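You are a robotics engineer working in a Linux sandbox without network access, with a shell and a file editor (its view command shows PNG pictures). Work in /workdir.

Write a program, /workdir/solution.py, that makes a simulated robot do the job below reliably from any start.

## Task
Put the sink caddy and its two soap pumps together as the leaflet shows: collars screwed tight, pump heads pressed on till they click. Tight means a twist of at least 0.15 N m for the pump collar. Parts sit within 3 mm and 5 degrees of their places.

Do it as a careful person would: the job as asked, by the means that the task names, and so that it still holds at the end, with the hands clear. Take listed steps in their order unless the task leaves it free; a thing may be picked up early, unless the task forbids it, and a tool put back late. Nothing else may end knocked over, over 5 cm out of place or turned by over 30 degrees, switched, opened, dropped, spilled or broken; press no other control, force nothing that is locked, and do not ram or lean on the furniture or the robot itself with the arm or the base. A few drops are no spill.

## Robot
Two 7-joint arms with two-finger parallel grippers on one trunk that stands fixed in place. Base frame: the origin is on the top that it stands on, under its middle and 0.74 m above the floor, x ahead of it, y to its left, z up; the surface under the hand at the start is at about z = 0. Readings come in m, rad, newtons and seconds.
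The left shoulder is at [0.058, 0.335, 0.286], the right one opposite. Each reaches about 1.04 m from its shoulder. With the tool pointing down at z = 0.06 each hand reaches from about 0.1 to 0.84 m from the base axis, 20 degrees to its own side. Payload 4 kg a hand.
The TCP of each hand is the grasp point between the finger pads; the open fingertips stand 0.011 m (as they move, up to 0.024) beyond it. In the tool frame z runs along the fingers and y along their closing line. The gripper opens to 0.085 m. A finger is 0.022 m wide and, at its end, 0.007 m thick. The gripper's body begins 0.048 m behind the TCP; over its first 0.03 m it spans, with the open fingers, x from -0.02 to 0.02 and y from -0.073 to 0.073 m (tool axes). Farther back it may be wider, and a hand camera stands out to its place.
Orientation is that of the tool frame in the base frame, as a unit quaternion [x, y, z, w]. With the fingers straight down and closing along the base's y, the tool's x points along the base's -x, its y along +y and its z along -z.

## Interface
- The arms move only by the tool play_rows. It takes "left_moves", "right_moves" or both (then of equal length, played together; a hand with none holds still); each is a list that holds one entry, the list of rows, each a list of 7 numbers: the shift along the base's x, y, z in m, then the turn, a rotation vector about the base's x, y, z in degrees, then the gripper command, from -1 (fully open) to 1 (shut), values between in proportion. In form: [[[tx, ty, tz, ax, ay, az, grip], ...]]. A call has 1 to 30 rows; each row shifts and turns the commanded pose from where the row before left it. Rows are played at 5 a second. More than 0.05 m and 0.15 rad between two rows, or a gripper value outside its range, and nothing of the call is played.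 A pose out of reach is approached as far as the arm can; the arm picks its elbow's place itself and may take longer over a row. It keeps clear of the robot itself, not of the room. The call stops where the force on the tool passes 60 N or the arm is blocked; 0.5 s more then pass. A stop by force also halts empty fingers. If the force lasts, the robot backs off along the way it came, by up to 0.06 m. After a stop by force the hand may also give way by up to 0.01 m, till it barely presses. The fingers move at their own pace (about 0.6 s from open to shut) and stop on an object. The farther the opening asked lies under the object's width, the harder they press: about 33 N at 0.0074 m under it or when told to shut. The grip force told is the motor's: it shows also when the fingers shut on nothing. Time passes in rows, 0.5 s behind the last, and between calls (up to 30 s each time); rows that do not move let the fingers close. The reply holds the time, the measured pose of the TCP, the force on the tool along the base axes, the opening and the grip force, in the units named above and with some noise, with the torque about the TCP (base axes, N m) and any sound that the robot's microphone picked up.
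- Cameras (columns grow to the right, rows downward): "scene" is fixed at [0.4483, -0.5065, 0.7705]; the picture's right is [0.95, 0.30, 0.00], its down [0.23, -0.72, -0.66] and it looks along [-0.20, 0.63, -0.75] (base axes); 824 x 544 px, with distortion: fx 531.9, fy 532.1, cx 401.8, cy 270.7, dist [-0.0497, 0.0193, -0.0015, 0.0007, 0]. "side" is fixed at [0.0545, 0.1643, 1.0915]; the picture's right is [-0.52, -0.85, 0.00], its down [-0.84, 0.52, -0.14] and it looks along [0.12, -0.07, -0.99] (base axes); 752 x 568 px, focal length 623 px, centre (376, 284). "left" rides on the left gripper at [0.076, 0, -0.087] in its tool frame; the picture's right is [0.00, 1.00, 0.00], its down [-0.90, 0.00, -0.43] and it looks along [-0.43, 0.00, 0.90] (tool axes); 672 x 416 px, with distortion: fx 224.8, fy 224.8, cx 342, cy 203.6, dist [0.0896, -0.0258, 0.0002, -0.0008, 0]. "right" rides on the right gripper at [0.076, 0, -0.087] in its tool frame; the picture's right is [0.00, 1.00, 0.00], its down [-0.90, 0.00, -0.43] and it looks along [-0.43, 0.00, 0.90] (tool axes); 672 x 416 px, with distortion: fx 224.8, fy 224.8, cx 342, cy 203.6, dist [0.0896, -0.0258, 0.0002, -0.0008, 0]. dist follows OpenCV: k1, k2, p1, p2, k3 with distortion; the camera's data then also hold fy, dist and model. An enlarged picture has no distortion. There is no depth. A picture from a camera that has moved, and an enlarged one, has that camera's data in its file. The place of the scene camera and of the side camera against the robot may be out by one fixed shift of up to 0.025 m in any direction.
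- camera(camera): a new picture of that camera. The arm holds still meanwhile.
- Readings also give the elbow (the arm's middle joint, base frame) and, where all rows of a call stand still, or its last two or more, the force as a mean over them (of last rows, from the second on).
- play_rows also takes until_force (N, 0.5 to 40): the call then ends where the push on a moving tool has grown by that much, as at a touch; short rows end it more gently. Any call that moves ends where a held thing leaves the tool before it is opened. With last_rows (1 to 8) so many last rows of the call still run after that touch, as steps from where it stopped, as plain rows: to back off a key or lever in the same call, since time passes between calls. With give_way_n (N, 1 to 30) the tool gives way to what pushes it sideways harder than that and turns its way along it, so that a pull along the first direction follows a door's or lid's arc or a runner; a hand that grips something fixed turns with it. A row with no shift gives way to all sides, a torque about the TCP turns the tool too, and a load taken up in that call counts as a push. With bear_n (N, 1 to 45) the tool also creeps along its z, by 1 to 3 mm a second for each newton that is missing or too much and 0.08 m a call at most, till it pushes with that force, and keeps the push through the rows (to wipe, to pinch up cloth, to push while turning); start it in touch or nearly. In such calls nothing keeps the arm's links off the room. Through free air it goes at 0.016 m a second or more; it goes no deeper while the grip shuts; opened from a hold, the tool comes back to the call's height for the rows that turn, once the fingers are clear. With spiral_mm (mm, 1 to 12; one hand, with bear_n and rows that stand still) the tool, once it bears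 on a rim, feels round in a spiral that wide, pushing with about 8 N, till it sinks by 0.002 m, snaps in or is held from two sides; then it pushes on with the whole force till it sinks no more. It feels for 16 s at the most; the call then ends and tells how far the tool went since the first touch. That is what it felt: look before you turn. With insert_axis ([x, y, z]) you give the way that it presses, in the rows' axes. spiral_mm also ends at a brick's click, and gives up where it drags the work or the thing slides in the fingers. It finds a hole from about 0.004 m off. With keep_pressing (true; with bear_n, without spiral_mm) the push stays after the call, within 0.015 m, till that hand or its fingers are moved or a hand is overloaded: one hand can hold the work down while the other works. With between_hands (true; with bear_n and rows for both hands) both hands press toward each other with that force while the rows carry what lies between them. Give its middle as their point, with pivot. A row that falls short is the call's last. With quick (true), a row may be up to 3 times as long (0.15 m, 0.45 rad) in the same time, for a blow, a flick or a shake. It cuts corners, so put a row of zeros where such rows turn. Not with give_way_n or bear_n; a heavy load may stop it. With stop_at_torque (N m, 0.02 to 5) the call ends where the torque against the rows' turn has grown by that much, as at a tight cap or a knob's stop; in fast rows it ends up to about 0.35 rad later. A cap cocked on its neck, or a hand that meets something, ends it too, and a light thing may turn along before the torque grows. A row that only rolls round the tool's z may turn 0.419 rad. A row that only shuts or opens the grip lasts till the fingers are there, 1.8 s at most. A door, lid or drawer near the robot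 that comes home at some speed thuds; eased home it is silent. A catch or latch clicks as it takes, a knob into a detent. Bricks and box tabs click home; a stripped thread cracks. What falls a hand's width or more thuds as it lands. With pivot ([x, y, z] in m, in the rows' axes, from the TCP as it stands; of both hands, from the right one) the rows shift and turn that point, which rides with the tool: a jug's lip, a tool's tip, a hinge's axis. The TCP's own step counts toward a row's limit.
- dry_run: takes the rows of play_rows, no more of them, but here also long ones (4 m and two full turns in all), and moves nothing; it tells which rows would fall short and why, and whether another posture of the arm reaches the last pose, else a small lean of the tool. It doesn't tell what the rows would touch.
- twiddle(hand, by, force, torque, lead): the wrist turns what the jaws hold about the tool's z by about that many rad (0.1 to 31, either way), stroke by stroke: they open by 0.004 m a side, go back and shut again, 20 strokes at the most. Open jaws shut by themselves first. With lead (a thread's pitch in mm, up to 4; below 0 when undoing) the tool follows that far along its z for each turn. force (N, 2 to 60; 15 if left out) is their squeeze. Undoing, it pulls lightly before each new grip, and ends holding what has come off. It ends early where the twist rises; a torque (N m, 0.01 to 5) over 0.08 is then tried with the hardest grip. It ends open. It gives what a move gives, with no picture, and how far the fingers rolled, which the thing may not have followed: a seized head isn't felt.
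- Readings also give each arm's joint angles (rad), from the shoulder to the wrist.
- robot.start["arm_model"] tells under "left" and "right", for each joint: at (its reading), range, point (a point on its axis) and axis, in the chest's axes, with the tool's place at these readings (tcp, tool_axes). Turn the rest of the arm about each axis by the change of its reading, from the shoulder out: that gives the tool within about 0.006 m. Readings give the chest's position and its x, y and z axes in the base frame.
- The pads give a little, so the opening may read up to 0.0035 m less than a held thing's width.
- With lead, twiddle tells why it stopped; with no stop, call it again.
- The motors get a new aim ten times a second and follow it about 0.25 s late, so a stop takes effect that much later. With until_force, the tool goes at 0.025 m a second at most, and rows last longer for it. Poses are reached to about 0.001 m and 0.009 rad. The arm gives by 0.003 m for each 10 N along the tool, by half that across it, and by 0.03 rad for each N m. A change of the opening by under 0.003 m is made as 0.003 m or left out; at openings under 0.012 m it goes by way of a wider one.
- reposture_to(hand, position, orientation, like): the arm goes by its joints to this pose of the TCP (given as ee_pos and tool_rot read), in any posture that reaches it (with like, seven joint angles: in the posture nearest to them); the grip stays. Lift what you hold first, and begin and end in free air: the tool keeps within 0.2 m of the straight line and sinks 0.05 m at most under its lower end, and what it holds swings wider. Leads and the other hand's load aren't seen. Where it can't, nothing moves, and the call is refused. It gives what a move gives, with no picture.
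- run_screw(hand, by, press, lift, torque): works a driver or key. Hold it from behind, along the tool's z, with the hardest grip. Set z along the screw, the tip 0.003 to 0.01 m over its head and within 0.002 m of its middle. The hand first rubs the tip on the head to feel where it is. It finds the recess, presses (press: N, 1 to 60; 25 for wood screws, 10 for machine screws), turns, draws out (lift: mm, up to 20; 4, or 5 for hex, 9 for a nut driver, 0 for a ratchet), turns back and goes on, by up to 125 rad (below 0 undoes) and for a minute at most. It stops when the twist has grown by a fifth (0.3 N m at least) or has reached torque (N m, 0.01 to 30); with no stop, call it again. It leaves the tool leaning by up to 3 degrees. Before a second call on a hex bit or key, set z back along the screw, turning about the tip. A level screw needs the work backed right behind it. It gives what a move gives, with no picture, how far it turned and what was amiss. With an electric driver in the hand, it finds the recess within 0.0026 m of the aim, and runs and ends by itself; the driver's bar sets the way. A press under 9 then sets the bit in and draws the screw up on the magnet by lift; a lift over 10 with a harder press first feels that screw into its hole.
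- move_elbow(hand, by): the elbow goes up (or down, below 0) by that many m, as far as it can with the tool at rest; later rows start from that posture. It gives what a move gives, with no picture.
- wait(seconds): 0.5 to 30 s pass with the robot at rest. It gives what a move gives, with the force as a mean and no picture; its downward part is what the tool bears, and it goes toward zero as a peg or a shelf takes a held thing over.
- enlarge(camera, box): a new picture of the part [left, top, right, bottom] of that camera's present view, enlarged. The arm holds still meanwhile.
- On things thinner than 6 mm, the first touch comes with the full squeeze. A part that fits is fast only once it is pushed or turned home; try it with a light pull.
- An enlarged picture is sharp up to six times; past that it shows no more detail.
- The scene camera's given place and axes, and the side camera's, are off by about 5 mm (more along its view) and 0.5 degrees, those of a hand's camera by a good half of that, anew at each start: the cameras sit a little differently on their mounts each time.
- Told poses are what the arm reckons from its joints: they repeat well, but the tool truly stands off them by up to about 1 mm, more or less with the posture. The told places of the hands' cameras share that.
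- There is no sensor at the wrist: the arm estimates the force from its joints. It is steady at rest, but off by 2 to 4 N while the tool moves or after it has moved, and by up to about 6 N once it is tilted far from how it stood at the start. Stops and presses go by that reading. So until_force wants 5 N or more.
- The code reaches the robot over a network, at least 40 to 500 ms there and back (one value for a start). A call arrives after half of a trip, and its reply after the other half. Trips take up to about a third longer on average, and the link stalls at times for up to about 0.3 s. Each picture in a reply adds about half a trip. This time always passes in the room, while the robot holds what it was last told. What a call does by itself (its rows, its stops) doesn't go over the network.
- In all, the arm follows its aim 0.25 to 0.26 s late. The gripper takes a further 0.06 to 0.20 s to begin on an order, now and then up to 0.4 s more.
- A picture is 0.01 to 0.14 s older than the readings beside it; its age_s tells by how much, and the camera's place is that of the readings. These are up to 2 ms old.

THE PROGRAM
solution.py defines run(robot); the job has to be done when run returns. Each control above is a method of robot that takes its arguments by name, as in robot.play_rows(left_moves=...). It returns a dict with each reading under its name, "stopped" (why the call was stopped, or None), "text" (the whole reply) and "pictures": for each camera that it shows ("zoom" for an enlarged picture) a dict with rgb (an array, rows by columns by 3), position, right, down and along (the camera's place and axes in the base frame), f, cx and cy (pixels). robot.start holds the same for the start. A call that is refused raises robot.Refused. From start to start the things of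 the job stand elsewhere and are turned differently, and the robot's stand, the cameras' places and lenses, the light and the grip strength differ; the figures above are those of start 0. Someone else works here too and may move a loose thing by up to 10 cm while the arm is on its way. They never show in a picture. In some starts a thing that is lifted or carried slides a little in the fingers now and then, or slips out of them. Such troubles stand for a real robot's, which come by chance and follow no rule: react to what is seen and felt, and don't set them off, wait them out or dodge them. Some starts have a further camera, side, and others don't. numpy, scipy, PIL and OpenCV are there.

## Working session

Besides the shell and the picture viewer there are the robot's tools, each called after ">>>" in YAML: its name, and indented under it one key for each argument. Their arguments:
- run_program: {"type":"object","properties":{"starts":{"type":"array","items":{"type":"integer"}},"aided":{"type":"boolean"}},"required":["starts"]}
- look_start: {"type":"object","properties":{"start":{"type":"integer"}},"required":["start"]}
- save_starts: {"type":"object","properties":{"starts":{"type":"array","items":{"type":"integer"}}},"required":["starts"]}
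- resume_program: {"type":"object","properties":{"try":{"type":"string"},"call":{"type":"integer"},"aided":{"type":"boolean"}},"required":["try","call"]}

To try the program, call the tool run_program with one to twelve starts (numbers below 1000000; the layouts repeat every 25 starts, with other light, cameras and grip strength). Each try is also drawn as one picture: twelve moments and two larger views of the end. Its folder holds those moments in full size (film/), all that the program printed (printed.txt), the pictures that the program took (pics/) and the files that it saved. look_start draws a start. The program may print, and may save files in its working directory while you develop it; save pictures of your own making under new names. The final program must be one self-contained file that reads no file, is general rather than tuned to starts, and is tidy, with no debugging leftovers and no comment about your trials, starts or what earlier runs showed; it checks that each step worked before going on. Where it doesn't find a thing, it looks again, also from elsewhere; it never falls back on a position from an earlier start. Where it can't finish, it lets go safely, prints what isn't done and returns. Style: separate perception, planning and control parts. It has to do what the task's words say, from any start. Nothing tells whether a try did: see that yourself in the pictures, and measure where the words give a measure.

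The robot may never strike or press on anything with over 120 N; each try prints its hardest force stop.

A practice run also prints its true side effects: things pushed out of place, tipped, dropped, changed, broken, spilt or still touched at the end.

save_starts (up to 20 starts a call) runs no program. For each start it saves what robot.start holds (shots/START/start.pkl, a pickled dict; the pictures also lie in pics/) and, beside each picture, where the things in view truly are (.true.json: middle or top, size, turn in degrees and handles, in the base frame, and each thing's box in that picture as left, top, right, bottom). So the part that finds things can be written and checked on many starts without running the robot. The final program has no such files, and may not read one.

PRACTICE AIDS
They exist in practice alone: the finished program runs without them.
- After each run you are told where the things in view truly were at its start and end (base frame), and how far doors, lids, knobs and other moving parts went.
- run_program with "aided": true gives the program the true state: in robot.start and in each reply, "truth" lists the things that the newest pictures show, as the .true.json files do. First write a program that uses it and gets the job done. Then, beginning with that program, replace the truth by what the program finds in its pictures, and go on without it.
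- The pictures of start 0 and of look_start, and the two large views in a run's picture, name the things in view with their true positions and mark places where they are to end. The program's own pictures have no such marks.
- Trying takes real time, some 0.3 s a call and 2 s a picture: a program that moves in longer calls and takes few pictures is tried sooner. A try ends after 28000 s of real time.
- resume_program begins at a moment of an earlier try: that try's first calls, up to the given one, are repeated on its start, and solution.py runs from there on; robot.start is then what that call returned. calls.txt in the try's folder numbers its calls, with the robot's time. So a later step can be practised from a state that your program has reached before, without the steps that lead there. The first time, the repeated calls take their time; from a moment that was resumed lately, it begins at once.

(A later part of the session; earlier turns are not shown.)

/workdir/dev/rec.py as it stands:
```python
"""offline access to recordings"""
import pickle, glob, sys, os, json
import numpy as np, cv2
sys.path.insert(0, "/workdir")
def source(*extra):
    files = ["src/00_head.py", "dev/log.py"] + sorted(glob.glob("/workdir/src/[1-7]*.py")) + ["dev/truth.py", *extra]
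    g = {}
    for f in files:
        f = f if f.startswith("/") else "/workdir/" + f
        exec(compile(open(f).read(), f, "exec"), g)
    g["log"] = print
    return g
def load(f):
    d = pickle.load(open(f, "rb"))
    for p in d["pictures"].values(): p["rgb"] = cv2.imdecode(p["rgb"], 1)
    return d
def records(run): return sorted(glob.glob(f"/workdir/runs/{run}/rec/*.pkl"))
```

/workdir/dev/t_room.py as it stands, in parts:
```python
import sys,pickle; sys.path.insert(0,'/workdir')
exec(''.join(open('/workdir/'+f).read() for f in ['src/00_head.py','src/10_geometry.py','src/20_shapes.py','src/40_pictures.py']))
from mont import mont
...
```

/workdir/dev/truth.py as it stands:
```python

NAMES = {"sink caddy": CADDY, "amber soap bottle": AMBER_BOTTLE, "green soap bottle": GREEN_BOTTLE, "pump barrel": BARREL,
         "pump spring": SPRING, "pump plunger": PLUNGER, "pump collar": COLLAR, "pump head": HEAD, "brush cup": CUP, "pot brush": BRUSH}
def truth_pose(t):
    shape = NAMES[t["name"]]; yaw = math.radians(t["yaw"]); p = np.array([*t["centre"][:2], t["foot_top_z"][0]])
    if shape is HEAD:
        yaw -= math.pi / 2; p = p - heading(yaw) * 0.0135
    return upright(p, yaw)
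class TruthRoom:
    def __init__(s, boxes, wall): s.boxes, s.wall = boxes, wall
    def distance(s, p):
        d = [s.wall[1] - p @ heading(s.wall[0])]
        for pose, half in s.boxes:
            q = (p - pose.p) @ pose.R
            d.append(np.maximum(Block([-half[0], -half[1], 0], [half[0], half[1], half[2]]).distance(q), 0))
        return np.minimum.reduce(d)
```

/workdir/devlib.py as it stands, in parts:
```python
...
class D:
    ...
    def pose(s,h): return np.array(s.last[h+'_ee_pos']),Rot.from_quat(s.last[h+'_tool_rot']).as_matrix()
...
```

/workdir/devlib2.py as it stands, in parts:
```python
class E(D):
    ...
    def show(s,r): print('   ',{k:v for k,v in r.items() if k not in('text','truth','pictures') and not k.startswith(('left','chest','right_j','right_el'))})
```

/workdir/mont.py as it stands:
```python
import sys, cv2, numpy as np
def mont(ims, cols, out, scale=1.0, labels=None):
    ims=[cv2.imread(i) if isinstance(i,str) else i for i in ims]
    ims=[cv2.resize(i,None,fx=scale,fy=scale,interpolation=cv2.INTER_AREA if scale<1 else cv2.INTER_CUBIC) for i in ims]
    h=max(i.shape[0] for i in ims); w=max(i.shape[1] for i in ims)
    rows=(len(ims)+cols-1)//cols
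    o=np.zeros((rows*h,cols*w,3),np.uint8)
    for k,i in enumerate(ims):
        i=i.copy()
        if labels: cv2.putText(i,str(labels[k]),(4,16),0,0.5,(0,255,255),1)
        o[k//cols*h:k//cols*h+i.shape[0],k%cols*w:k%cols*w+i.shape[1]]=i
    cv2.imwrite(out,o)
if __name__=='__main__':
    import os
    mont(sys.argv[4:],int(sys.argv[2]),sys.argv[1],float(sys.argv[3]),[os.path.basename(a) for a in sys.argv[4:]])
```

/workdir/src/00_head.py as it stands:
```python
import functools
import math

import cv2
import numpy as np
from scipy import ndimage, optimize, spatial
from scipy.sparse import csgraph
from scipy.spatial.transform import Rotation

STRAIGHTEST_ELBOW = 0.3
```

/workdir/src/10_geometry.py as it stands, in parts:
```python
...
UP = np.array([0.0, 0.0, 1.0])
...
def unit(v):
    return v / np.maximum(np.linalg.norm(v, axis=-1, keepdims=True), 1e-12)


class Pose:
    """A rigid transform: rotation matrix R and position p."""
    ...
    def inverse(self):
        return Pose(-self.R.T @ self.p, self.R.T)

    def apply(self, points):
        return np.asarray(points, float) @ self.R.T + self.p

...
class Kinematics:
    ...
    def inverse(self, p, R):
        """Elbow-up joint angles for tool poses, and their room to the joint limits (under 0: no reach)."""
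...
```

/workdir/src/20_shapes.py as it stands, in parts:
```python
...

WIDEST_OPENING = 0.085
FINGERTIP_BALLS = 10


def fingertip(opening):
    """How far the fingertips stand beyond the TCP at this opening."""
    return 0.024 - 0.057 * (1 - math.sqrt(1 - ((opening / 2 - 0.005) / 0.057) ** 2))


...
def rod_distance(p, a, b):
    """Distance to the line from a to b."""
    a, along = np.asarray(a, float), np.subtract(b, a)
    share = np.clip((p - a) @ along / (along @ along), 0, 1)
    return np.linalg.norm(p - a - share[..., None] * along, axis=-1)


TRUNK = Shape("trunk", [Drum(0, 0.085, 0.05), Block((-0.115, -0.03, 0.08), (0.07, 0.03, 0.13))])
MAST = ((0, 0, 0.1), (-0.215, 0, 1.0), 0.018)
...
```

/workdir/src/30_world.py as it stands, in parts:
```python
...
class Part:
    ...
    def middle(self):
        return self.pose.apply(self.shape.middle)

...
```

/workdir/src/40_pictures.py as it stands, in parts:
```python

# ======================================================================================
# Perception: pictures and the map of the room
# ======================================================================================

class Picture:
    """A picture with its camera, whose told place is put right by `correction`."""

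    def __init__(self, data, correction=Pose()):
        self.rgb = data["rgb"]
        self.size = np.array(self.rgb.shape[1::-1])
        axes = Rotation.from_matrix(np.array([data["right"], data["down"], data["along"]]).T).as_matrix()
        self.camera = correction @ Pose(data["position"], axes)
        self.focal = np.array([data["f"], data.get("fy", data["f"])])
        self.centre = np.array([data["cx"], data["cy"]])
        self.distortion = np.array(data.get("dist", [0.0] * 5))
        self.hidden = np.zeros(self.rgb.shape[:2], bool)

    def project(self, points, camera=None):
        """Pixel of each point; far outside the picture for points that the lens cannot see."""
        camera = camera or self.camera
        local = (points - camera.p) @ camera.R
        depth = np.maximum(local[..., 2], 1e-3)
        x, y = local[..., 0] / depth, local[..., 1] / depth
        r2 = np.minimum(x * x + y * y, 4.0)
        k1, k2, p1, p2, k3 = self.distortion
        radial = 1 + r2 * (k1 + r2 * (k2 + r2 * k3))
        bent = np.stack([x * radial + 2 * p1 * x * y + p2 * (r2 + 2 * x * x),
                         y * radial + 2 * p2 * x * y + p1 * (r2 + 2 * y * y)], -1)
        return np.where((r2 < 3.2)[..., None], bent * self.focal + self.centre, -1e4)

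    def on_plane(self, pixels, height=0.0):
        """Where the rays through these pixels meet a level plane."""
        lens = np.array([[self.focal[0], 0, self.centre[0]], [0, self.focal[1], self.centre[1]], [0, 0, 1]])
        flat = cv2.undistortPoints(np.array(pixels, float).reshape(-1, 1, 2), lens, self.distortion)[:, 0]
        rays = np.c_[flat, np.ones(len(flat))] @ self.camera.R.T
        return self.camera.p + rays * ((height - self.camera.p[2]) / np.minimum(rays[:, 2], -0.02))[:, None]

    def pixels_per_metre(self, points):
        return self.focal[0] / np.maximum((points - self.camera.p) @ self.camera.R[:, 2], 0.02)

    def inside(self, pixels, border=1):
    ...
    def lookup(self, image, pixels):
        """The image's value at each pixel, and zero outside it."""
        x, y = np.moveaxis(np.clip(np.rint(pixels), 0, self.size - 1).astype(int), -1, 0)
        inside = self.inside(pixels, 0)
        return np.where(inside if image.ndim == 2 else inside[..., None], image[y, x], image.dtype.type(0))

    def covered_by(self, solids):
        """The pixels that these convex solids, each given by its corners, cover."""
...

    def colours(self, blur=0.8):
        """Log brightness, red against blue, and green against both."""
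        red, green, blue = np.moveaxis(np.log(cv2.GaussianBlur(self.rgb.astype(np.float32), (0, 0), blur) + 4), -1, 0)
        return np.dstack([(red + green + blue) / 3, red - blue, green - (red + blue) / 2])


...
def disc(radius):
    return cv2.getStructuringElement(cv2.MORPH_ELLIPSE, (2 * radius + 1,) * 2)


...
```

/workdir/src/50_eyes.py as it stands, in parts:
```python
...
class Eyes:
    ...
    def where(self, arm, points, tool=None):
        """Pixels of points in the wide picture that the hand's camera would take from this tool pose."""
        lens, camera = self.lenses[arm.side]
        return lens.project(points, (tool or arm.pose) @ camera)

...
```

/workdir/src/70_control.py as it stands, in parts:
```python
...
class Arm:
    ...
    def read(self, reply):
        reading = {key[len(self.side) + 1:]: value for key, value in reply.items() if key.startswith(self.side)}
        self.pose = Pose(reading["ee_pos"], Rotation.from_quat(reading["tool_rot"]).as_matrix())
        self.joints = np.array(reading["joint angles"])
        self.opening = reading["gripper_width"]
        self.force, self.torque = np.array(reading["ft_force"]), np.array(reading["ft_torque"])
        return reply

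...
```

View /workdir/tmp/m.png

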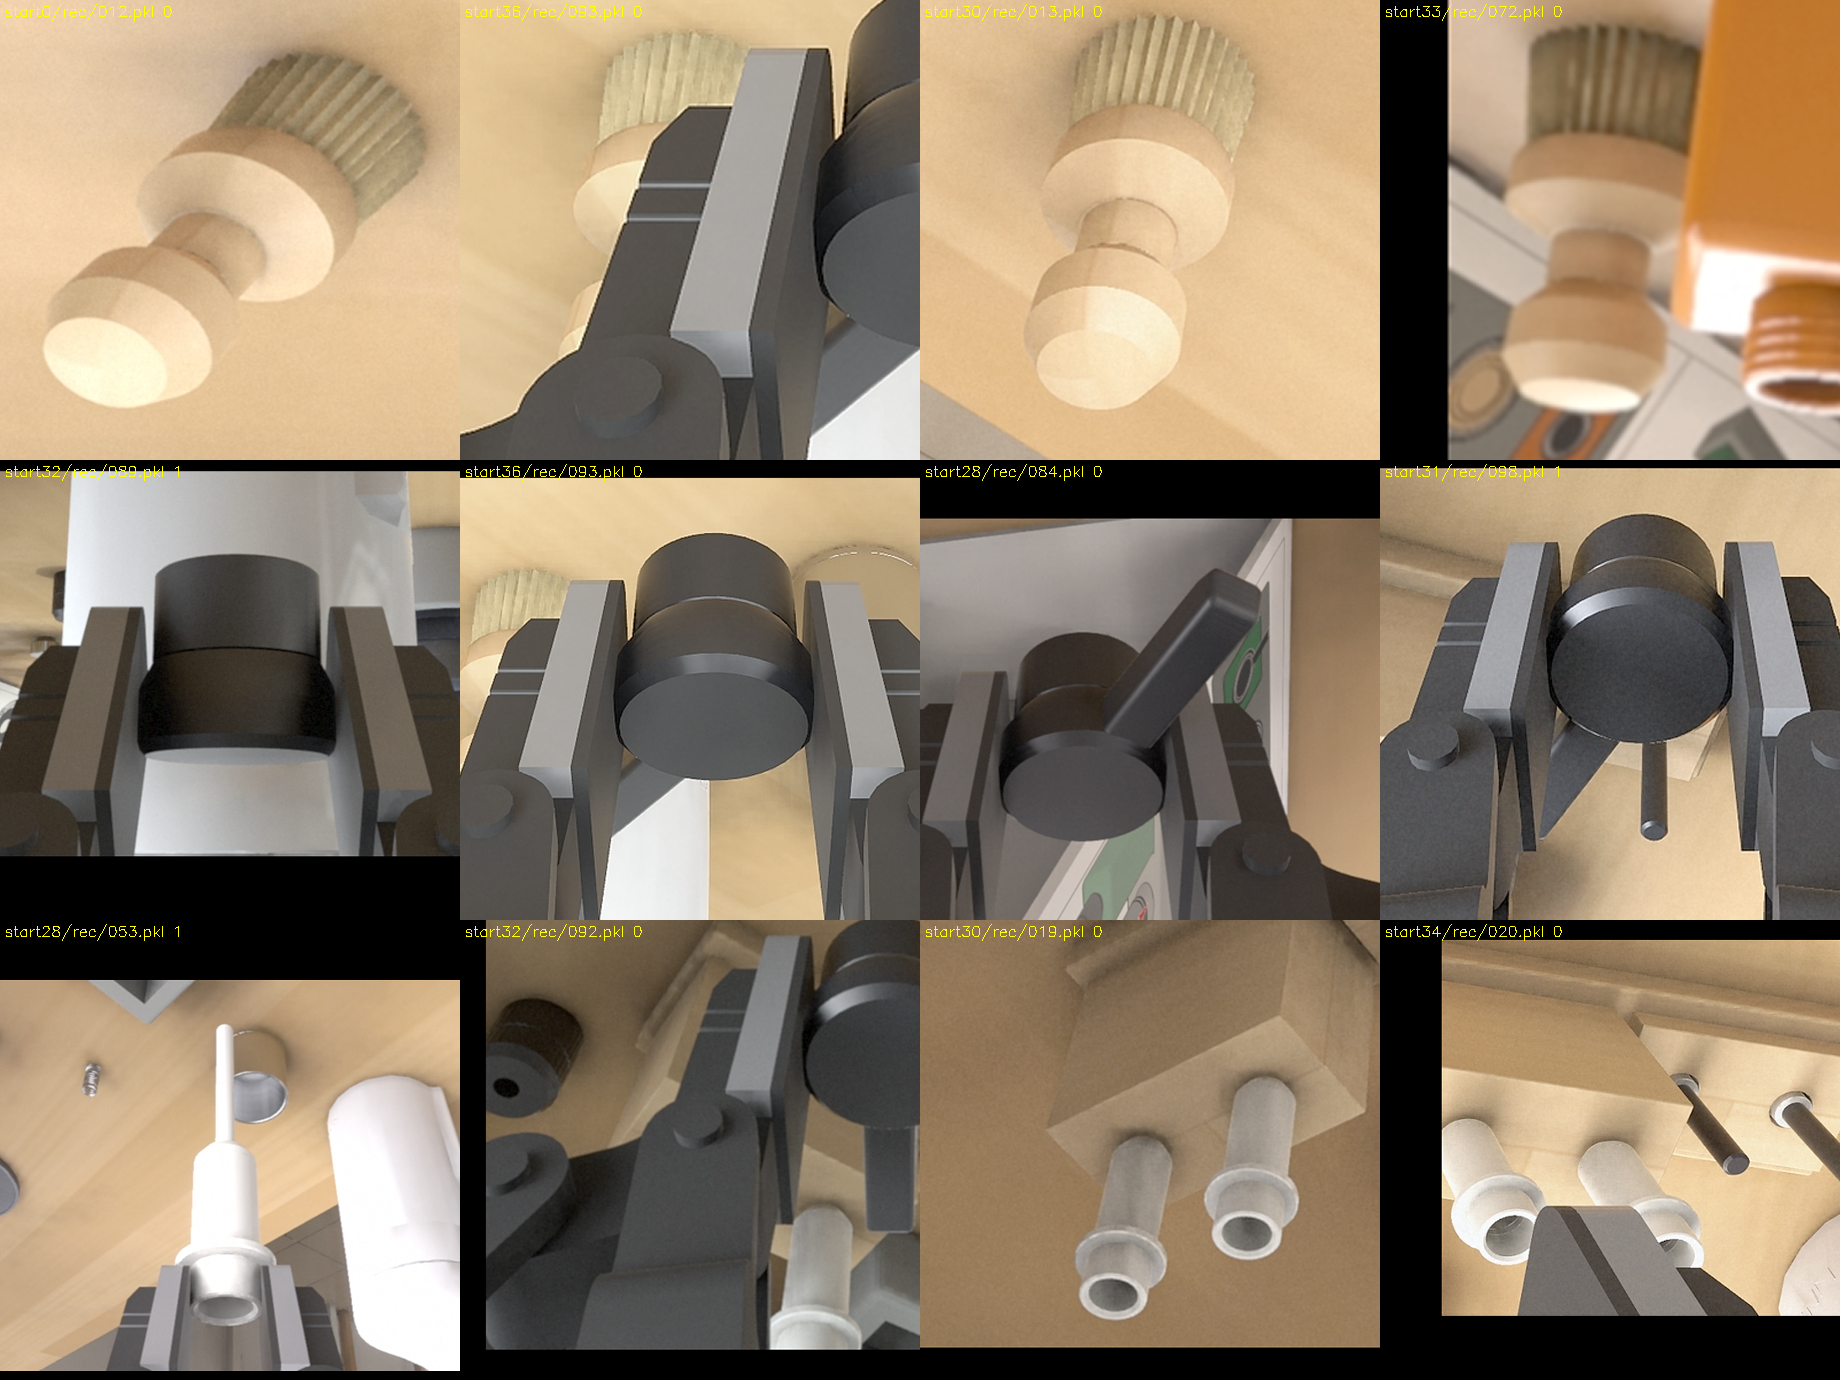

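```bash
cd /workdir && python3 - <<'EOF'
s=open('src/20_shapes.py').read()
tail=s[s.index("WIDEST_OPENING = 0.085"):]
head='''

# ======================================================================================
# Shapes of the parts and of the robot
# ======================================================================================

def outside(*excess):
    """Signed distance to a convex solid, from the distances past each of its bounds."""
    return np.sqrt(sum(np.maximum(e, 0) ** 2 for e in excess)) + np.minimum(functools.reduce(np.maximum, excess), 0)


def stations(length, spacing):
    """Evenly spread shares of a line of this length."""
    count = max(2, round(length / spacing))
    return (np.arange(count) + 0.5) / count


class Drum:
    """A round section about the z axis, whose radius goes from `radius` at its foot to `top`."""

    def __init__(self, low, high, radius, top=None):
        self.low, self.high, self.radius, self.top = low, high, radius, top or radius
        self.taper = (self.radius - self.top) / (high - low)

    def distance(self, p):
        radius = self.radius - self.taper * np.clip(p[..., 2] - self.low, 0, self.high - self.low)
        return outside((np.hypot(p[..., 0], p[..., 1]) - radius) / math.hypot(1, self.taper),
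                       np.abs(p[..., 2] - (self.low + self.high) / 2) - (self.high - self.low) / 2)

    def ring(self, angles, share):
        radius = self.radius + share * (self.top - self.radius)
        return np.stack(np.broadcast_arrays(radius * np.cos(angles), radius * np.sin(angles),
                                            self.low + share * (self.high - self.low)), -1)

    def corners(self, count=8):
        shares = np.linspace(0, 1, 2 + int((self.high - self.low) / 0.025))
        return self.ring(np.arange(count)[:, None] * 2 * math.pi / count, shares).reshape(-1, 3)

    def lines(self, eye, spacing, hollow=False):
        """Points, directions and crispness along the lines that the solid can show to an eye."""
        for share, radius in ((0, self.radius), (1, self.top)):
            angles = 2 * math.pi * stations(2 * math.pi * radius, min(spacing, radius / 2))
            yield self.ring(angles, share), np.c_[-np.sin(angles), np.cos(angles), 0 * angles], 1 + hollow * share
        grazing = (self.radius - self.taper * (eye[2] - self.low)) / max(math.hypot(*eye[:2]), 1e-9)
        if abs(grazing) < 0.98 and not hollow:
            for side in (-1, 1):
                angle = math.atan2(eye[1], eye[0]) + side * math.acos(grazing)
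                yield (self.ring(angle, stations(self.high - self.low, spacing)),
                       unit(self.ring(angle, 1) - self.ring(angle, 0)), 1)


class Block:
    """A box between two opposite corners, with its edges rounded by `rounding`."""

    def __init__(self, low, high, rounding=0.0):
        self.low, self.high, self.rounding = np.array(low, float), np.array(high, float), rounding
        self.middle, self.half = (self.low + self.high) / 2, (self.high - self.low) / 2 - rounding

    def distance(self, p):
        return outside(*(np.abs(p[..., k] - self.middle[k]) - self.half[k] for k in range(3))) - self.rounding

    def corners(self, count=8):
        steps = [np.linspace(a, b, 2 + int((b - a) / 0.03)) for a, b in zip(self.low, self.high)]
        grid = np.stack(np.meshgrid(*steps), -1).reshape(-1, 3)
        return grid[((grid == self.low) | (grid == self.high)).sum(1) >= 2]

    def lines(self, eye, spacing, hollow=False):
        for axis, along in enumerate(np.eye(3)):
            for signs in ((1, 1), (1, -1), (-1, 1), (-1, -1)):
                corner = np.insert(np.array(signs, float), axis, 0)
                core = self.middle + corner * self.half
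                toward = (eye - core) * np.abs(corner)
                normal = unit(np.cross(along, toward))
                normal = normal * np.sign(normal @ corner) + toward * self.rounding / (toward @ toward)
                grazed = np.all(normal * corner >= 0)
                shares = 2 * stations(2 * self.half[axis], spacing) - 1
                points = core + self.rounding * unit(normal if grazed else corner) + np.outer(shares, along * self.half)
                yield points, along, 1 + (hollow and corner[2] > 0) if grazed or not self.rounding else 0


def turned(*profile):
    """The drums of a turned form, from (height, radius) pairs in millimetres."""
    return [Drum(a[0] / 1000, b[0] / 1000, a[1] / 1000, b[1] / 1000) for a, b in zip(profile, profile[1:]) if b[0] > a[0]]


class Shape:
    """A kind of part, standing on the origin of its own frame.

    `pieces` gives its solids by colour and `hollows` what is cut out of them. `repeats` is how often it
    looks the same in one turn about z (0: it is round). The fingers take it across `width`, reaching
    down to one of the heights in `holds`.
    """

    def __init__(self, name, pieces, hollows=(), repeats=0, width=None, holds=()):
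        self.name, self.hollows, self.repeats, self.width, self.holds = name, hollows, repeats, width, holds
        self.solids = [solid for solids in pieces.values() for solid in solids]
        self.colours = [colour for colour, solids in pieces.items() for _ in solids]
        self.hulls = [solid.corners(24) for solid in self.solids]
        self.corners = np.unique(np.concatenate([solid.corners() for solid in self.solids]).round(5), axis=0)
        self.height = self.corners[:, 2].max()
        self.middle = UP * self.height / 2
        self.extent = np.linalg.norm(self.corners - self.middle, axis=1).max() + 0.002

    def distance(self, p):
        return functools.reduce(np.minimum, (solid.distance(p) for solid in self.solids))

    def contains(self, p, depth=0.0002):
        inside = self.distance(p) < -depth
        for hollow in self.hollows:
            inside[inside] = hollow.distance(p[inside] - UP * depth) > depth
        return inside

    def turns(self, count=24):
        """The turns about z that leave the part looking the same."""
        return np.arange(self.repeats or count) * 2 * math.pi / (self.repeats or count)


def bottle(colour):
    return Shape(colour + " bottle",
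                 {colour: [Block((-0.026, -0.026, 0), (0.026, 0.026, 0.085), 0.004), *turned((85, 13), (104, 13))]},
                 turned((70, 10), (104, 10)), repeats=4, width=0.052, holds=(0.060, 0.048))


POCKET = 0.077
CADDY = Shape("caddy", {"grey": [Block((-0.116, -0.04, 0), (0.116, 0.04, 0.036), 0.005)]},
              [Block((x - 0.0272, -0.0272, 0.008), (x + 0.0272, 0.0272, 0.036)) for x in (-POCKET, POCKET)]
              + turned((8, 27.2), (36, 27.2)), repeats=2, width=0.08, holds=(0.008,))
AMBER_BOTTLE = bottle("amber")
GREEN_BOTTLE = bottle("green")
BARREL = Shape("barrel", {"white": turned((0, 2.5), (50, 2.5), (55, 9), (94, 9), (94, 12.5), (96, 12.5), (96, 9), (107, 9))},
               turned((64, 6.65), (107, 6.65)), width=0.018, holds=(0.098,))
SPRING = Shape("spring", {"steel": turned((0, 6), (26, 6))}, turned((0, 5), (26, 5)), width=0.012, holds=(0.014,))
PLUNGER = Shape("plunger", {"white": turned((0, 6), (10, 6)), "black": turned((10, 4), (53, 4), (54, 3))},
                width=0.008, holds=(0.039,))
COLLAR = Shape("collar", {"black": turned((0, 16.5), (27, 16.5), (30, 14.5))},
               turned((0, 14), (26, 14), (26, 4.5), (30, 4.5)), width=0.033, holds=(0.008,))
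HEAD = Shape("head", {"black": [*turned((0, 11.5), (12, 11.5), (22, 13), (24, 11.8)),
                                Block((0.008, -0.0045, 0.015), (0.04, 0.0045, 0.023), 0.001)]},
             turned((0, 4.5), (12, 4.5)), repeats=1, width=0.026, holds=(0.004,))
CUP = Shape("cup", {"mirror": turned((0, 26), (48, 26))}, turned((3, 24), (48, 24)), width=0.052, holds=(0.032,))
BRUSH = Shape("brush", {"straw": turned((0, 21), (24, 18)),
                        "wood": turned((24, 20), (33, 20), (40, 10), (53, 10), (62, 16.3), (73, 16.3), (81, 11))},
              width=0.0325, holds=(0.058,))
STAND = Shape("stand", {"wood": [Block((-0.09, -0.03, 0), (0.09, 0.03, 0.01)), Block((0, -0.023, 0), (0.09, 0.023, 0.076)),
                                 Block((-0.085, -0.02, 0), (0, 0.02, 0.024))]}, repeats=1)

'''
tail=tail.replace('TRUNK = Shape("trunk", [Drum(0, 0.085, 0.05), Block((-0.115, -0.03, 0.08), (0.07, 0.03, 0.13))])','TRUNK = Shape("trunk", {"grey": [Drum(0, 0.085, 0.05), Block((-0.115, -0.03, 0.08), (0.07, 0.03, 0.13))]})')
open('src/20_shapes.py','w').write(head+tail)
s=open('src/40_pictures.py').read()
s=s.replace('''        r2 = np.minimum(x * x + y * y, 4.0)
''','''        if not self.distortion.any():
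            return np.where((local[..., 2] > 1e-3)[..., None], np.stack([x, y], -1) * self.focal + self.centre, -1e4)
        r2 = np.minimum(x * x + y * y, 4.0)
''')
s=s.replace('''    def colours(self, blur=0.8):''','''    @functools.cached_property
    def smooth(self):
        return cv2.GaussianBlur(self.rgb.astype(np.float32), (0, 0), 0.8)

    def colours(self, blur=0.8):''')
open('src/40_pictures.py','w').write(s)
EOF
cat > src/45_matching.py <<'EOF'


# ======================================================================================
# Perception: matching shapes to pictures
# ======================================================================================

SIGHT_STEPS = np.cumsum(np.geomspace(0.0005, 0.004, 64))


class Outline:
    """The lines of a shape that a camera sees when the shape stands at `pose`, in the shape's own frame.

    `crisp` marks the lines that show in any light: those against the background and the rims of hollows.
    `inward` is the side of each background line on which the shape lies, and 0 for the other lines.
    """

    def __init__(self, shape, pose, picture, others=(), spacing=None):
        eye = pose.inverse().apply(picture.camera.p)
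        spacing = spacing or max(shape.extent / 14, 4 / picture.pixels_per_metre(pose.apply(shape.middle)))
        lines = [line for solid in shape.solids for line in solid.lines(eye, spacing)]
        lines += [line for hollow in shape.hollows for line in hollow.lines(eye, spacing, hollow=True)]
        table = np.concatenate([np.c_[p, np.broadcast_to(t, p.shape), np.full(len(p), c)] for p, t, c in lines])
        table = table[np.unique(table[:, :3].round(5), axis=0, return_index=True)[1]]
        pixels = picture.project(pose.apply(table[:, :3]))
        table = table[(table[:, 6] > 0) & picture.inside(pixels, 3) & ~picture.lookup(picture.hidden, pixels)]
        rays = table[:, None, :3] + unit(eye - table[:, :3])[:, None] * SIGHT_STEPS[:, None]
        blocked = shape.contains(rays).any(1)
        for other in others:
            blocked[~blocked] = other.shape.contains((other.pose.inverse() @ pose).apply(rays[~blocked]), 0.001).any(1)
        self.points, self.tangents = table[~blocked, :3], table[~blocked, 3:6]
        pixels, normals = self.in_picture(pose, picture)
        self.region = picture.covered_by([pose.apply(hull) for hull in shape.hulls])
        reach = 1.5 + 0.0012 * picture.pixels_per_metre(pose.apply(shape.middle))
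        self.inward = (picture.lookup(self.region, pixels + reach * normals).astype(int)
                       - picture.lookup(self.region, pixels - reach * normals))
        self.crisp = (self.inward != 0) | (table[~blocked, 6] > 1)

    def in_picture(self, pose, picture):
        """Each point's pixel and the normal of its line there."""
        pixels = picture.project(pose.apply(self.points))
        along = unit(picture.project(pose.apply(self.points + 1e-4 * self.tangents)) - pixels)
        return pixels, along[:, ::-1] * [1, -1]


def nearest_edges(picture, pixels, normals, window):
    """How far along each normal the likeliest edge lies, and how clear it is, from 0 to 1."""
    step = max(0.7, window / 10)
    offsets = np.arange(-math.ceil(window / step) - 2, math.ceil(window / step) + 3) * step
    grid = pixels[:, None, None] + normals[:, None, None] * offsets[:, None] \
        + (normals[:, ::-1] * [1, -1])[:, None, None] * np.linspace(-3, 3, 4)[:, None, None]
    strips = cv2.remap(picture.smooth, grid.reshape(len(pixels), -1, 2).astype(np.float32), None, cv2.INTER_LINEAR,
                       borderMode=cv2.BORDER_REPLICATE).reshape(len(pixels), 4, -1, 3)
    profile = strips.mean(1)
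    across = np.linalg.norm(profile[:, 2:] - profile[:, :-2], axis=-1) / (2 * step)
    along = np.linalg.norm(strips[:, 2:].mean(1) - strips[:, :2].mean(1), axis=-1)[:, 1:-1] / 4
    contrast = across / (1.2 + 0.012 * profile[:, 1:-1].mean(-1))
    clarity = contrast ** 2 / (1 + contrast ** 2) * across ** 2 / (across ** 2 + 4 * along ** 2 + 1e-6)
    peaks = (across[:, 1:-1] >= across[:, :-2]) & (across[:, 1:-1] > across[:, 2:])
    merit = peaks * (clarity * contrast ** 0.25)[:, 1:-1] * np.exp(-(offsets[2:-2] / window) ** 2)
    rows, best = np.arange(len(pixels)), merit.argmax(1) + 1
    before, at, after = (across[rows, best + k] for k in (-1, 0, 1))
    between = np.clip((before - after) / np.minimum(2 * (before + after - 2 * at), -1e-6), -0.5, 0.5)
    return offsets[best + 1] + between * step, clarity[rows, best] * (merit.max(1) > 0)


class Belief:
    """Where a part is expected, and how far it may be off: `shift` along and `spin` about the axes of `frame`."""

    def __init__(self, pose, frame, shift, spin):
        self.pose, self.frame, self.spread = pose, frame, np.r_[shift, np.radians(spin)]

    def moved(self, change):
        """The pose after a change (shift, rotation vector) within the frame."""
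        return self.frame @ Pose(change[:3], Rotation.from_rotvec(change[3:]).as_matrix()) @ self.frame.inverse() @ self.pose


class Match:
    """A shape fitted to the edges in some pictures; `support` is the share of its crisp lines that show."""

    def __init__(self, shape, belief, pictures, others=(), window=0.002, change=np.zeros(6), outline=Outline):
        self.shape, self.change, self.support = shape, np.array(change, float), 0.0
        self.pose, self.error = belief.moved(self.change), belief.spread
        for stage, share in enumerate((1, 0.7, 0.5, 0.35, 0.25, 0.2)):
            if stage % 3 == 0:
                self.views = [(picture, outline(shape, self.pose, picture, others)) for picture in pictures]
                self.views = [(picture, lines) for picture, lines in self.views if len(lines.points) > 8]
            if not self.views:
                return
            self.improve(belief, window * share)
        self.support = self.agreement()

    def improve(self, belief, window):
        nudged = [belief.moved(self.change + 1e-5 * axis) for axis in np.eye(6)]
        slopes, misses, weights, scales = [], [], [], []
        for picture, lines in self.views:
            pixels, normals = lines.in_picture(self.pose, picture)
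            density = picture.pixels_per_metre(self.pose.apply(lines.points.mean(0)))
            reach = max(2.0, window * density)
            miss, clarity = nearest_edges(picture, pixels, normals, reach)
            moves = np.stack([picture.project(pose.apply(lines.points)) - pixels for pose in nudged], 1)
            slopes.append(np.sum(moves * normals[:, None], -1) / 1e-5)
            misses.append(miss)
            weights.append(clarity * np.where(lines.crisp, 1, 0.3) * 25 / len(miss) / (0.3 + reach / 10) ** 2)
            scales.append(np.full(len(miss), reach / 3))
        slopes, misses, weights, scales = map(np.concatenate, (slopes, misses, weights, scales))
        prior, step = np.diag(belief.spread ** -2.0), np.zeros(6)
        for _ in range(5):
            weighted = slopes.T * (weights / (1 + ((misses - slopes @ step) / scales) ** 2) ** 2)
            covariance = np.linalg.inv(weighted @ slopes + prior)
            step = covariance @ (weighted @ misses - prior @ self.change)
        self.change = self.change + step
        self.pose, self.error = belief.moved(self.change), np.sqrt(np.diag(covariance))

    def agreement(self):
        shown = []
        for picture, lines in self.views:
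            pixels, normals = lines.in_picture(self.pose, picture)
            tolerance = 0.8 + 0.0002 * picture.pixels_per_metre(self.pose.apply(lines.points.mean(0)))
            miss, clarity = nearest_edges(picture, pixels, normals, 2 * tolerance)
            shown.append((clarity * np.exp(-(miss / tolerance) ** 4))[lines.crisp])
        shown = np.concatenate(shown)
        return shown.sum() / (len(shown) + 3)
EOF
cat > dev/vis.py <<'EOF'
from rec import *
from mont import mont
G = source(); globals().update({k: v for k, v in G.items() if not k.startswith("__")})
ROWS = pickle.load(open("/workdir/tmp/index.pkl", "rb"))
def tool(r, side=None):
    side = side or r["cam"]; return Pose(r[side + "_ee_pos"], Rotation.from_quat(r[side + "_tool_rot"]).as_matrix())
def run_of(r): return r["file"].split("/")[3]
def picture(r, mount=None):
    data = load(r["file"])["pictures"][r["key"]]
    side = r["cam"] if r["cam"] in ("left", "right") else r["key"]
    if mount is None or side not in ("left", "right"): return Picture(data)
    t = tool(r, side); return Picture(data, t @ mount @ t.inverse())
def draw(pic, lines, pose, im=None, k=1, col=None):
    if im is None: im = cv2.resize((255 * (pic.rgb[..., ::-1] / 255.) ** 0.8).astype(np.uint8), None, fx=k, fy=k, interpolation=cv2.INTER_CUBIC)
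    px, n = lines.in_picture(pose, pic)
    for p, c in zip(px, lines.crisp):
        cv2.circle(im, tuple(np.rint(((p + 0.5) * k - 0.5) * 16).astype(int)), 16, col or ((0, 255, 0) if c else (255, 0, 255)), -1, cv2.LINE_AA, 4)
    return im
def crop(pic, lines, pose, size=460, show=True):
    px, n = lines.in_picture(pose, pic); lo, hi = px.min(0), px.max(0); c = (lo + hi) / 2; k = size / ((hi - lo).max() * 1.15)
    M = np.array([[k, 0, size / 2 - k * c[0]], [0, k, size / 2 - k * c[1]]])
    im = cv2.warpAffine((255 * (pic.rgb[..., ::-1] / 255.) ** 0.7).astype(np.uint8), M, (size, size), flags=cv2.INTER_CUBIC)
    if show:
        for p, cr in zip(px, lines.crisp): cv2.circle(im, tuple(np.rint((M @ [*p, 1]) * 16).astype(int)), 20, (0, 255, 0) if cr else (255, 0, 255), -1, cv2.LINE_AA, 4)
    return im
EOF
cat > tmp/c.py <<'EOF'
import sys; sys.path.insert(0,'/workdir/dev')
from vis import *
# back-project hand-picked pixels of the pad pictures onto the plane x=0.011 of the tool
rs=[r for r in ROWS if run_of(r)=='017_start31' and r['tag']=='fingers']
pts={0:[(157,163),(202,163),(219,163),(64,396),(129,396),(146,396),(107,211),(136,211),(73,240),(60,272),(50,300),(595,163),(611,163),(656,163),(659,396),(677,396),(742,396),(677,211),(707,211)],
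     1:[(1218-874,156),(1270-874,156),(1287-874,156),(1337-874,156),(1192-874,413),(1262-874,413),(1285-874,413),(1352-874,413),(1163-874,209),(1211-874,209),(1137-874,241),(1131-874,277),(1126-874,309),(1101-874,440)],
     2:[(470,683-541),(518,683-541),(535,683-541),(279,947-541),(345,947-541),(364,947-541)]}
for i in pts:
    r=rs[i]; p=picture(r); t=tool(r); cam=t.inverse()@p.camera; w=r[r['cam']+'_gripper_width']
    print('opening',w,'tip',fingertip(w),cam.p)
    for u in pts[i]:
        d=cam.R@np.r_[(np.array(u)/1.3-p.centre)/p.focal,1]; X=cam.p+d*(0.011-cam.p[0])/d[0]
        print(u,(X*1000).round(1),'y-w/2',round((abs(X[1])-w/2)*1000,1),'z-tip',round((X[2]-fingertip(w))*1000,1))
print([ (run_of(r)[-2:],r[r['cam']+'_gripper_width']) for r in ROWS if r['tag']=='fingers'][:40])
EOF
python3 tmp/c.py
```

```text
opening 0.0404 tip 0.02193596272024365 [ 0.0755 -0.0015 -0.0866]
(157, 163) [ 11.  -29.8  14. ] y-w/2 9.6 z-tip -8.0
(202, 163) [ 11.  -24.9  14. ] y-w/2 4.7 z-tip -8.0
(219, 163) [ 11.  -23.1  14. ] y-w/2 2.9 z-tip -8.0
(64, 396) [ 11.  -29.8 -20.2] y-w/2 9.6 z-tip -42.1
(129, 396) [ 11.  -24.6 -20.2] y-w/2 4.4 z-tip -42.1
(146, 396) [ 11.  -23.3 -20.2] y-w/2 3.1 z-tip -42.1
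(107, 211) [ 11.  -32.9   5.1] y-w/2 12.7 z-tip -16.8
(136, 211) [ 11.  -30.    5.1] y-w/2 9.8 z-tip -16.8
(73, 240) [ 11.  -34.9   0.3] y-w/2 14.7 z-tip -21.6
(60, 272) [ 11.  -34.8  -4.6] y-w/2 14.6 z-tip -26.5
(50, 300) [ 11.  -34.5  -8.5] y-w/2 14.3 z-tip -30.5
(595, 163) [11.  17.4 14. ] y-w/2 -2.8 z-tip -7.9
(611, 163) [11.  19.1 14. ] y-w/2 -1.1 z-tip -7.9
(656, 163) [11. 24. 14.] y-w/2 3.8 z-tip -7.9
(659, 396) [ 11.   17.6 -20.2] y-w/2 -2.6 z-tip -42.1
(677, 396) [ 11.   19.  -20.2] y-w/2 -1.2 z-tip -42.1
(742, 396) [ 11.   24.2 -20.2] y-w/2 4.0 z-tip -42.1
(677, 211) [11.  24.4  5.1] y-w/2 4.2 z-tip -16.8
(707, 211) [11.  27.4  5.1] y-w/2 7.2 z-tip -16.8
opening 0.0 tip 0.02378027826631356 [ 0.0755 -0.0015 -0.0866]
(344, 156) [11.  -8.5 15.4] y-w/2 8.5 z-tip -8.4
(396, 156) [11.  -3.5 15.4] y-w/2 3.5 z-tip -8.4
(413, 156) [11.  -1.9 15.4] y-w/2 1.9 z-tip -8.4
(463, 156) [11.   2.9 15.4] y-w/2 2.9 z-tip -8.4
(318, 413) [ 11.   -8.6 -18.7] y-w/2 8.6 z-tip -42.5
(388, 413) [ 11.   -3.6 -18.7] y-w/2 3.6 z-tip -42.5
(411, 413) [ 11.   -1.9 -18.7] y-w/2 1.9 z-tip -42.5
(478, 413) [ 11.    2.9 -18.7] y-w/2 2.9 z-tip -42.5
(289, 209) [ 11.  -13.    6.5] y-w/2 13.0 z-tip -17.2
(337, 209) [11.  -8.7  6.5] y-w/2 8.7 z-tip -17.2
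(263, 241) [ 11.  -14.8   1.8] y-w/2 14.8 z-tip -22.0
(257, 277) [ 11.  -14.7  -3.2] y-w/2 14.7 z-tip -27.0
(252, 309) [ 11.  -14.6  -7.3] y-w/2 14.6 z-tip -31.0
(227, 440) [ 11.  -14.7 -21.3] y-w/2 14.7 z-tip -45.1
opening 0.0852 tip 0.009839701212776913 [ 0.0755 -0.0015 -0.0867]
(470, 142) [ 11.  -52.3   2.1] y-w/2 9.7 z-tip -7.7
(518, 142) [ 11.  -47.1   2.2] y-w/2 4.5 z-tip -7.7
(535, 142) [ 11.  -45.3   2.2] y-w/2 2.7 z-tip -7.7
(279, 406) [ 11.  -52.5 -32. ] y-w/2 9.9 z-tip -41.8
(345, 406) [ 11.  -47.4 -32. ] y-w/2 4.8 z-tip -41.8
(364, 406) [ 11. -46. -32.] y-w/2 3.4 z-tip -41.8
[('t0', 0.0851), ('t0', 0.0851), ('t0', 0.0403), ('t0', 0.0), ('t0', 0.0851), ('t0', 0.0851), ('t0', 0.0403), ('t0', 0.0), ('26', 0.0851), ('26', 0.0851), ('26', 0.0403), ('26', 0.0), ('26', 0.0851), ('26', 0.0851), ('26', 0.0403), ('26', 0.0), ('27', 0.0403), ('27', 0.0), ('27', 0.0853), ('27', 0.0853), ('27', 0.0403), ('27', 0.0), ('27', 0.0853), ('27', 0.0853), ('28', 0.0406), ('28', 0.0), ('28', 0.085), ('28', 0.085), ('28', 0.0406), ('28', 0.0), ('28', 0.085), ('28', 0.085), ('29', 0.0403), ('29', 0.0), ('29', 0.0851), ('29', 0.0851), ('29', 0.0403), ('29', 0.0), ('29', 0.0851), ('29', 0.0851)]
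```

```bash
cd /workdir && python3 - <<'EOF'
s=open('src/45_matching.py').read()
s=s.replace('''def nearest_edges(''','''class PadOutline(Outline):
    """The edges of the two finger pads of the open hand, in the tool frame."""

    def __init__(self, shape, pose, picture, others=(), spacing=0.0012):
        ends = np.concatenate([PAD_EDGES, PAD_EDGES * [1, -1, 1]])
        table = np.array([[*(a + share * (b - a)), *unit(b - a)]
                          for a, b in ends for share in stations(np.linalg.norm(b - a), spacing)])
        table = table[picture.inside(picture.project(pose.apply(table[:, :3])), 3)]
        self.points, self.tangents, self.crisp = table[:, :3], table[:, 3:], np.ones(len(table), bool)


def clarity_of(across, along, brightness):
    """How much a change of colour across a line, against that along it, looks like an edge, from 0 to 1."""
    contrast = (across / (1.2 + 0.012 * brightness)) ** 2
    return contrast / (1 + contrast) * across ** 2 / (across ** 2 + 4 * along ** 2 + 1e-6)


@functools.lru_cache(maxsize=3)
def edge_maps(picture, tolerance):
    """For eight directions, how clear an edge lies within so many pixels of each pixel."""
    dx, dy = (cv2.Sobel(picture.smooth, -1, k, 1 - k, scale=1 / 8) for k in (1, 0))
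    xx, xy, yy = (cv2.blur((a * b).sum(-1), (2, 2), anchor=(0, 0)) for a, b in ((dx, dx), (dx, dy), (dy, dy)))
    brightness, maps = picture.smooth.mean(-1), []
    for angle in np.arange(8) * math.pi / 8:
        across = np.maximum(xx * math.cos(angle) ** 2 + xy * math.sin(2 * angle) + yy * math.sin(angle) ** 2, 0)
        clarity = clarity_of(np.sqrt(across), np.sqrt(np.maximum(xx + yy - across, 0)), 2 * brightness) * ~picture.hidden
        maps.append(cv2.GaussianBlur(cv2.dilate(clarity, disc(max(1, tolerance - 1))), (0, 0), tolerance / 2))
    return np.array(maps)


def edge_scores(picture, lines, pose, R, p, tolerance):
    """How well the outline, taken at `pose`, meets edges when it is put at each of the poses (R, p)."""
    normals = lines.in_picture(pose, picture)[1][lines.crisp]
    bins = np.rint(np.arctan2(normals[:, 1], normals[:, 0]) * 8 / math.pi).astype(int) % 8
    maps = edge_maps(picture, int(np.clip(tolerance * picture.pixels_per_metre(pose.p), 1, 12) + 0.5))
    scores = np.zeros(len(p))
    for rows in np.array_split(np.arange(len(p)), 1 + len(p) // 1500):
        pixels = picture.project(lines.points[lines.crisp] @ R[rows].transpose(0, 2, 1) + p[rows, None])
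        x, y = np.moveaxis(np.clip(pixels + 0.5, 0, picture.size - 1).astype(int), -1, 0)
        scores[rows] = np.sum(maps[bins, y, x] * picture.inside(pixels), 1) / (len(bins) + 3)
    return scores


def nearest_edges(''',1)
s=s.replace('''    contrast = across / (1.2 + 0.012 * profile[:, 1:-1].mean(-1))
    clarity = contrast ** 2 / (1 + contrast ** 2) * across ** 2 / (across ** 2 + 4 * along ** 2 + 1e-6)
''','''    clarity = clarity_of(across, along, profile[:, 1:-1].mean(-1))
''').replace("(clarity * contrast ** 0.25)","(clarity * across ** 0.25)")
s=s.replace('''

class Match:''','''
    def spread_of_poses(self, shift_step, spin_step):
        """Changes at even steps over all that is likely, with the poses (R, p) that they give."""
        steps = np.repeat([shift_step, spin_step], 3)
        counts = np.floor(2.5 * self.spread / steps + 0.3)
        changes = np.stack(np.meshgrid(*(np.arange(-n, n + 1) for n in counts)), -1).reshape(-1, 6) * steps
        changes = changes[np.sum((changes / self.spread) ** 2, 1) < 9]
        turns, local = Rotation.from_rotvec(changes[:, 3:]).as_matrix(), self.frame.inverse() @ self.pose
        return changes, self.frame.R @ turns @ local.R, self.frame.apply(turns @ local.p + changes[:, :3])


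class Match:''',1)
s+='''

def best_match(shape, belief, pictures, others=(), tolerance=0.001, outline=Outline, tries=4):
    """The best fit of the shape among the poses that the belief allows."""
    changes, R, p = belief.spread_of_poses(1.2 * tolerance, 1.5 * tolerance / shape.extent)
    scores = -0.01 * np.sum((changes / belief.spread) ** 2, 1)
    for picture in pictures:
        lines = outline(shape, belief.pose, picture, others)
        scores += edge_scores(picture, lines, belief.pose, R, p, tolerance) / len(pictures)
    matches = []
    for _ in range(tries):
        best = scores.argmax()
        if matches and scores[best] < 0.75 * top:
            break
        top = top if matches else scores[best]
        matches.append(Match(shape, belief, pictures, others, 1.5 * tolerance, changes[best], outline))
        apart = np.linalg.norm((changes - changes[best]) * np.repeat([1, shape.extent], 3), axis=1)
        scores[apart < 3 * tolerance] = -1
    return max(matches, key=lambda match: match.support - 0.01 * np.sum((match.change / belief.spread) ** 2))
'''
open('src/45_matching.py','w').write(s)
s=open('src/20_shapes.py').read()
s=s.replace('''FINGERTIP_BALLS = 10
''','''FINGERTIP_BALLS = 10
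PAD_EDGES = np.array([
    [(11, 49.0, -26.5), (11, 49.0, 3.5)], [(11, 43.8, -26.5), (11, 43.8, 3.5)], [(11, 42.5, -26.5), (11, 42.5, 3.5)],
    [(-11, 42.5, -24.0), (-11, 42.5, 3.5)], [(-5, 42.5, 9.85), (5, 42.5, 9.85)], [(10, 42.5, -27.65), (-2, 42.5, -27.65)],
    [(11, 44.2, -27.65), (11, 48.6, -27.65)], [(11, 43.0, 6.55), (11, 48.0, 6.55)]]) / 1000
''')
open('src/20_shapes.py','w').write(s)
EOF
cat > dev/t_pads.py <<'EOF'
from vis import *
import time
mounts = {}; ims = []; labs = []; res = []
for run in sorted({run_of(r) for r in ROWS}):
    for side in ("left", "right"):
        rs = [r for r in ROWS if run_of(r) == run and r["tag"] == "fingers" and r["cam"] == side and r[side + "_gripper_width"] > 0.08]
        pics = [picture(r) for r in rs]; t = tool(rs[0]); cam = t.inverse() @ pics[0].camera
        t0 = time.time()
        m = best_match(BRUSH, Belief(t, t @ Pose(cam.p), [0.003] * 3, [0.35] * 3), pics, tolerance=0.0007, outline=PadOutline)
        mount = (t.inverse() @ m.pose).inverse(); mounts[run, side] = (mount.p, mount.R)
        print(run, side, "sup %.2f" % m.support, (m.change[:3] * 1000).round(2), np.degrees(m.change[3:]).round(2), "err", (m.error[:3] * 1000).round(2), np.degrees(m.error[3:]).round(2), "%.1fs" % (time.time() - t0))
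        row = []
        for pic, lines in m.views:
            px, n = lines.in_picture(m.pose, pic); miss, cl = nearest_edges(pic, px, n, 4)
            P = lines.points * [1, 1, 1]; sg = np.sign(P[:, 1]); P[:, 1] = abs(P[:, 1])
            seg = np.argmin([rod_distance(P, a, b) for a, b in PAD_EDGES], 0)
            row.append([np.median(miss[seg == k] * sg[seg == k]) if (seg == k).any() else np.nan for k in range(len(PAD_EDGES))])
            if len(ims) < 8: ims.append(crop(pic, lines, m.pose)); labs.append(run + side)
        res.append(row)
res = np.array(res); print(np.nanmedian(res, 0).round(2)); print(np.nanstd(res, 0).round(2))
pickle.dump(mounts, open("/workdir/tmp/mounts.pkl", "wb")); mont(ims, 4, "/workdir/tmp/m.png", 1, labs)
EOF
cd dev && python3 t_pads.py
```

```text
015_start0 left sup 0.89 [ 0.38  2.68 -3.82] [-0.12 -0.04  0.16] err [0.15 0.2  0.14] [0.07 0.11 0.07] 0.4s
015_start0 right sup 0.90 [-0.7  -0.41  3.49] [0.03 0.12 0.01] err [0.16 0.2  0.15] [0.07 0.13 0.07] 0.4s
015_start26 left sup 0.91 [-2.38  2.18  6.5 ] [-0.15 -0.14  0.12] err [0.15 0.19 0.14] [0.07 0.12 0.07] 0.3s
015_start26 right sup 0.85 [0.6  1.75 3.58] [-0.21  0.12 -0.02] err [0.16 0.22 0.14] [0.07 0.12 0.08] 0.3s
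017_start27 left sup 0.89 [-3.91 -2.15  0.13] [ 0.03 -0.05 -0.01] err [0.16 0.21 0.14] [0.07 0.12 0.08] 0.3s
017_start27 right sup 0.91 [ 3.72 -1.25  2.24] [ 0.06  0.06 -0.03] err [0.15 0.21 0.14] [0.07 0.12 0.07] 0.3s
017_start28 left sup 0.92 [ 0.63 -2.03  2.73] [0.18 0.07 0.2 ] err [0.17 0.21 0.16] [0.08 0.13 0.07] 0.3s
017_start28 right sup 0.91 [-0.44 -0.3   1.12] [ 0.26  0.13 -0.06] err [0.16 0.2  0.16] [0.07 0.13 0.07] 0.3s
017_start29 left sup 0.88 [-2.48  2.93  0.7 ] [-0.21 -0.07  0.27] err [0.16 0.21 0.15] [0.07 0.13 0.08] 0.3s
017_start29 right sup 0.89 [-2.22 -1.31  2.6 ] [ 0.15 -0.07  0.1 ] err [0.15 0.21 0.14] [0.07 0.12 0.08] 0.3s
017_start30 left sup 0.90 [-1.31 -2.43  1.45] [-0.01  0.15  0.06] err [0.15 0.2  0.14] [0.07 0.12 0.07] 0.3s
017_start30 right sup 0.91 [-2.11 -1.45  5.62] [-0.16 -0.01  0.28] err [0.16 0.2  0.14] [0.07 0.12 0.07] 0.4s
017_start31 left sup 0.84 [ 1.01 -2.7  -5.05] [ 0.06 -0.04  0.03] err [0.15 0.23 0.14] [0.07 0.12 0.08] 0.4s
017_start31 right sup 0.88 [-0.98 -2.5   2.49] [ 0.13  0.21 -0.04] err [0.16 0.2  0.15] [0.07 0.12 0.07] 0.4s
017_start32 left sup 0.90 [1.46 0.54 2.32] [ 0.22 -0.1   0.28] err [0.15 0.19 0.15] [0.07 0.12 0.07] 0.4s
017_start32 right sup 0.91 [ 1.85  0.53 -0.75] [-0.17  0.35 -0.14] err [0.17 0.19 0.16] [0.07 0.13 0.07] 0.4s
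017_start33 left sup 0.91 [ 0.42 -0.7   1.46] [-0.11  0.16  0.11] err [0.16 0.2  0.16] [0.07 0.13 0.07] 0.4s
017_start33 right sup 0.90 [ 0.62 -0.56  1.86] [-0.2  -0.1   0.06] err [0.15 0.23 0.14] [0.07 0.12 0.08] 0.4s
017_start34 left sup 0.93 [-1.06 -1.32 -0.53] [-0.12  0.11  0.28] err [0.17 0.19 0.16] [0.07 0.13 0.07] 0.4s
017_start34 right sup 0.90 [-3.82  1.79  5.73] [0.25 0.16 0.07] err [0.16 0.2  0.15] [0.07 0.12 0.07] 0.4s
017_start35 left sup 0.91 [ 0.1  -0.65 -0.04] [-0.14  0.14  0.22] err [0.15 0.2  0.14] [0.07 0.12 0.07] 0.4s
017_start35 right sup 0.92 [ 2.73  1.58 -2.55] [-0.25  0.02  0.28] err [0.15 0.23 0.14] [0.07 0.12 0.08] 0.4s
017_start36 left sup 0.90 [ 3.39 -0.71 -4.19] [0.22 0.3  0.32] err [0.14 0.2  0.14] [0.07 0.11 0.07] 0.4s
017_start36 right sup 0.88 [-1.13  2.01  0.53] [-0.11 -0.02  0.37] err [0.16 0.2  0.15] [0.07 0.12 0.07] 0.4s
[[-0.17 -1.43  0.24 -0.06 -0.32 -0.18 -0.13 -1.27]
 [-0.15 -1.3   0.38 -0.05 -0.22 -0.19 -0.21 -1.03]]
[[0.14 0.16 0.13 0.11 0.25 0.24 0.21 0.8 ]
 [0.17 0.16 0.16 0.11 0.13 0.3  0.26 0.81]]
```

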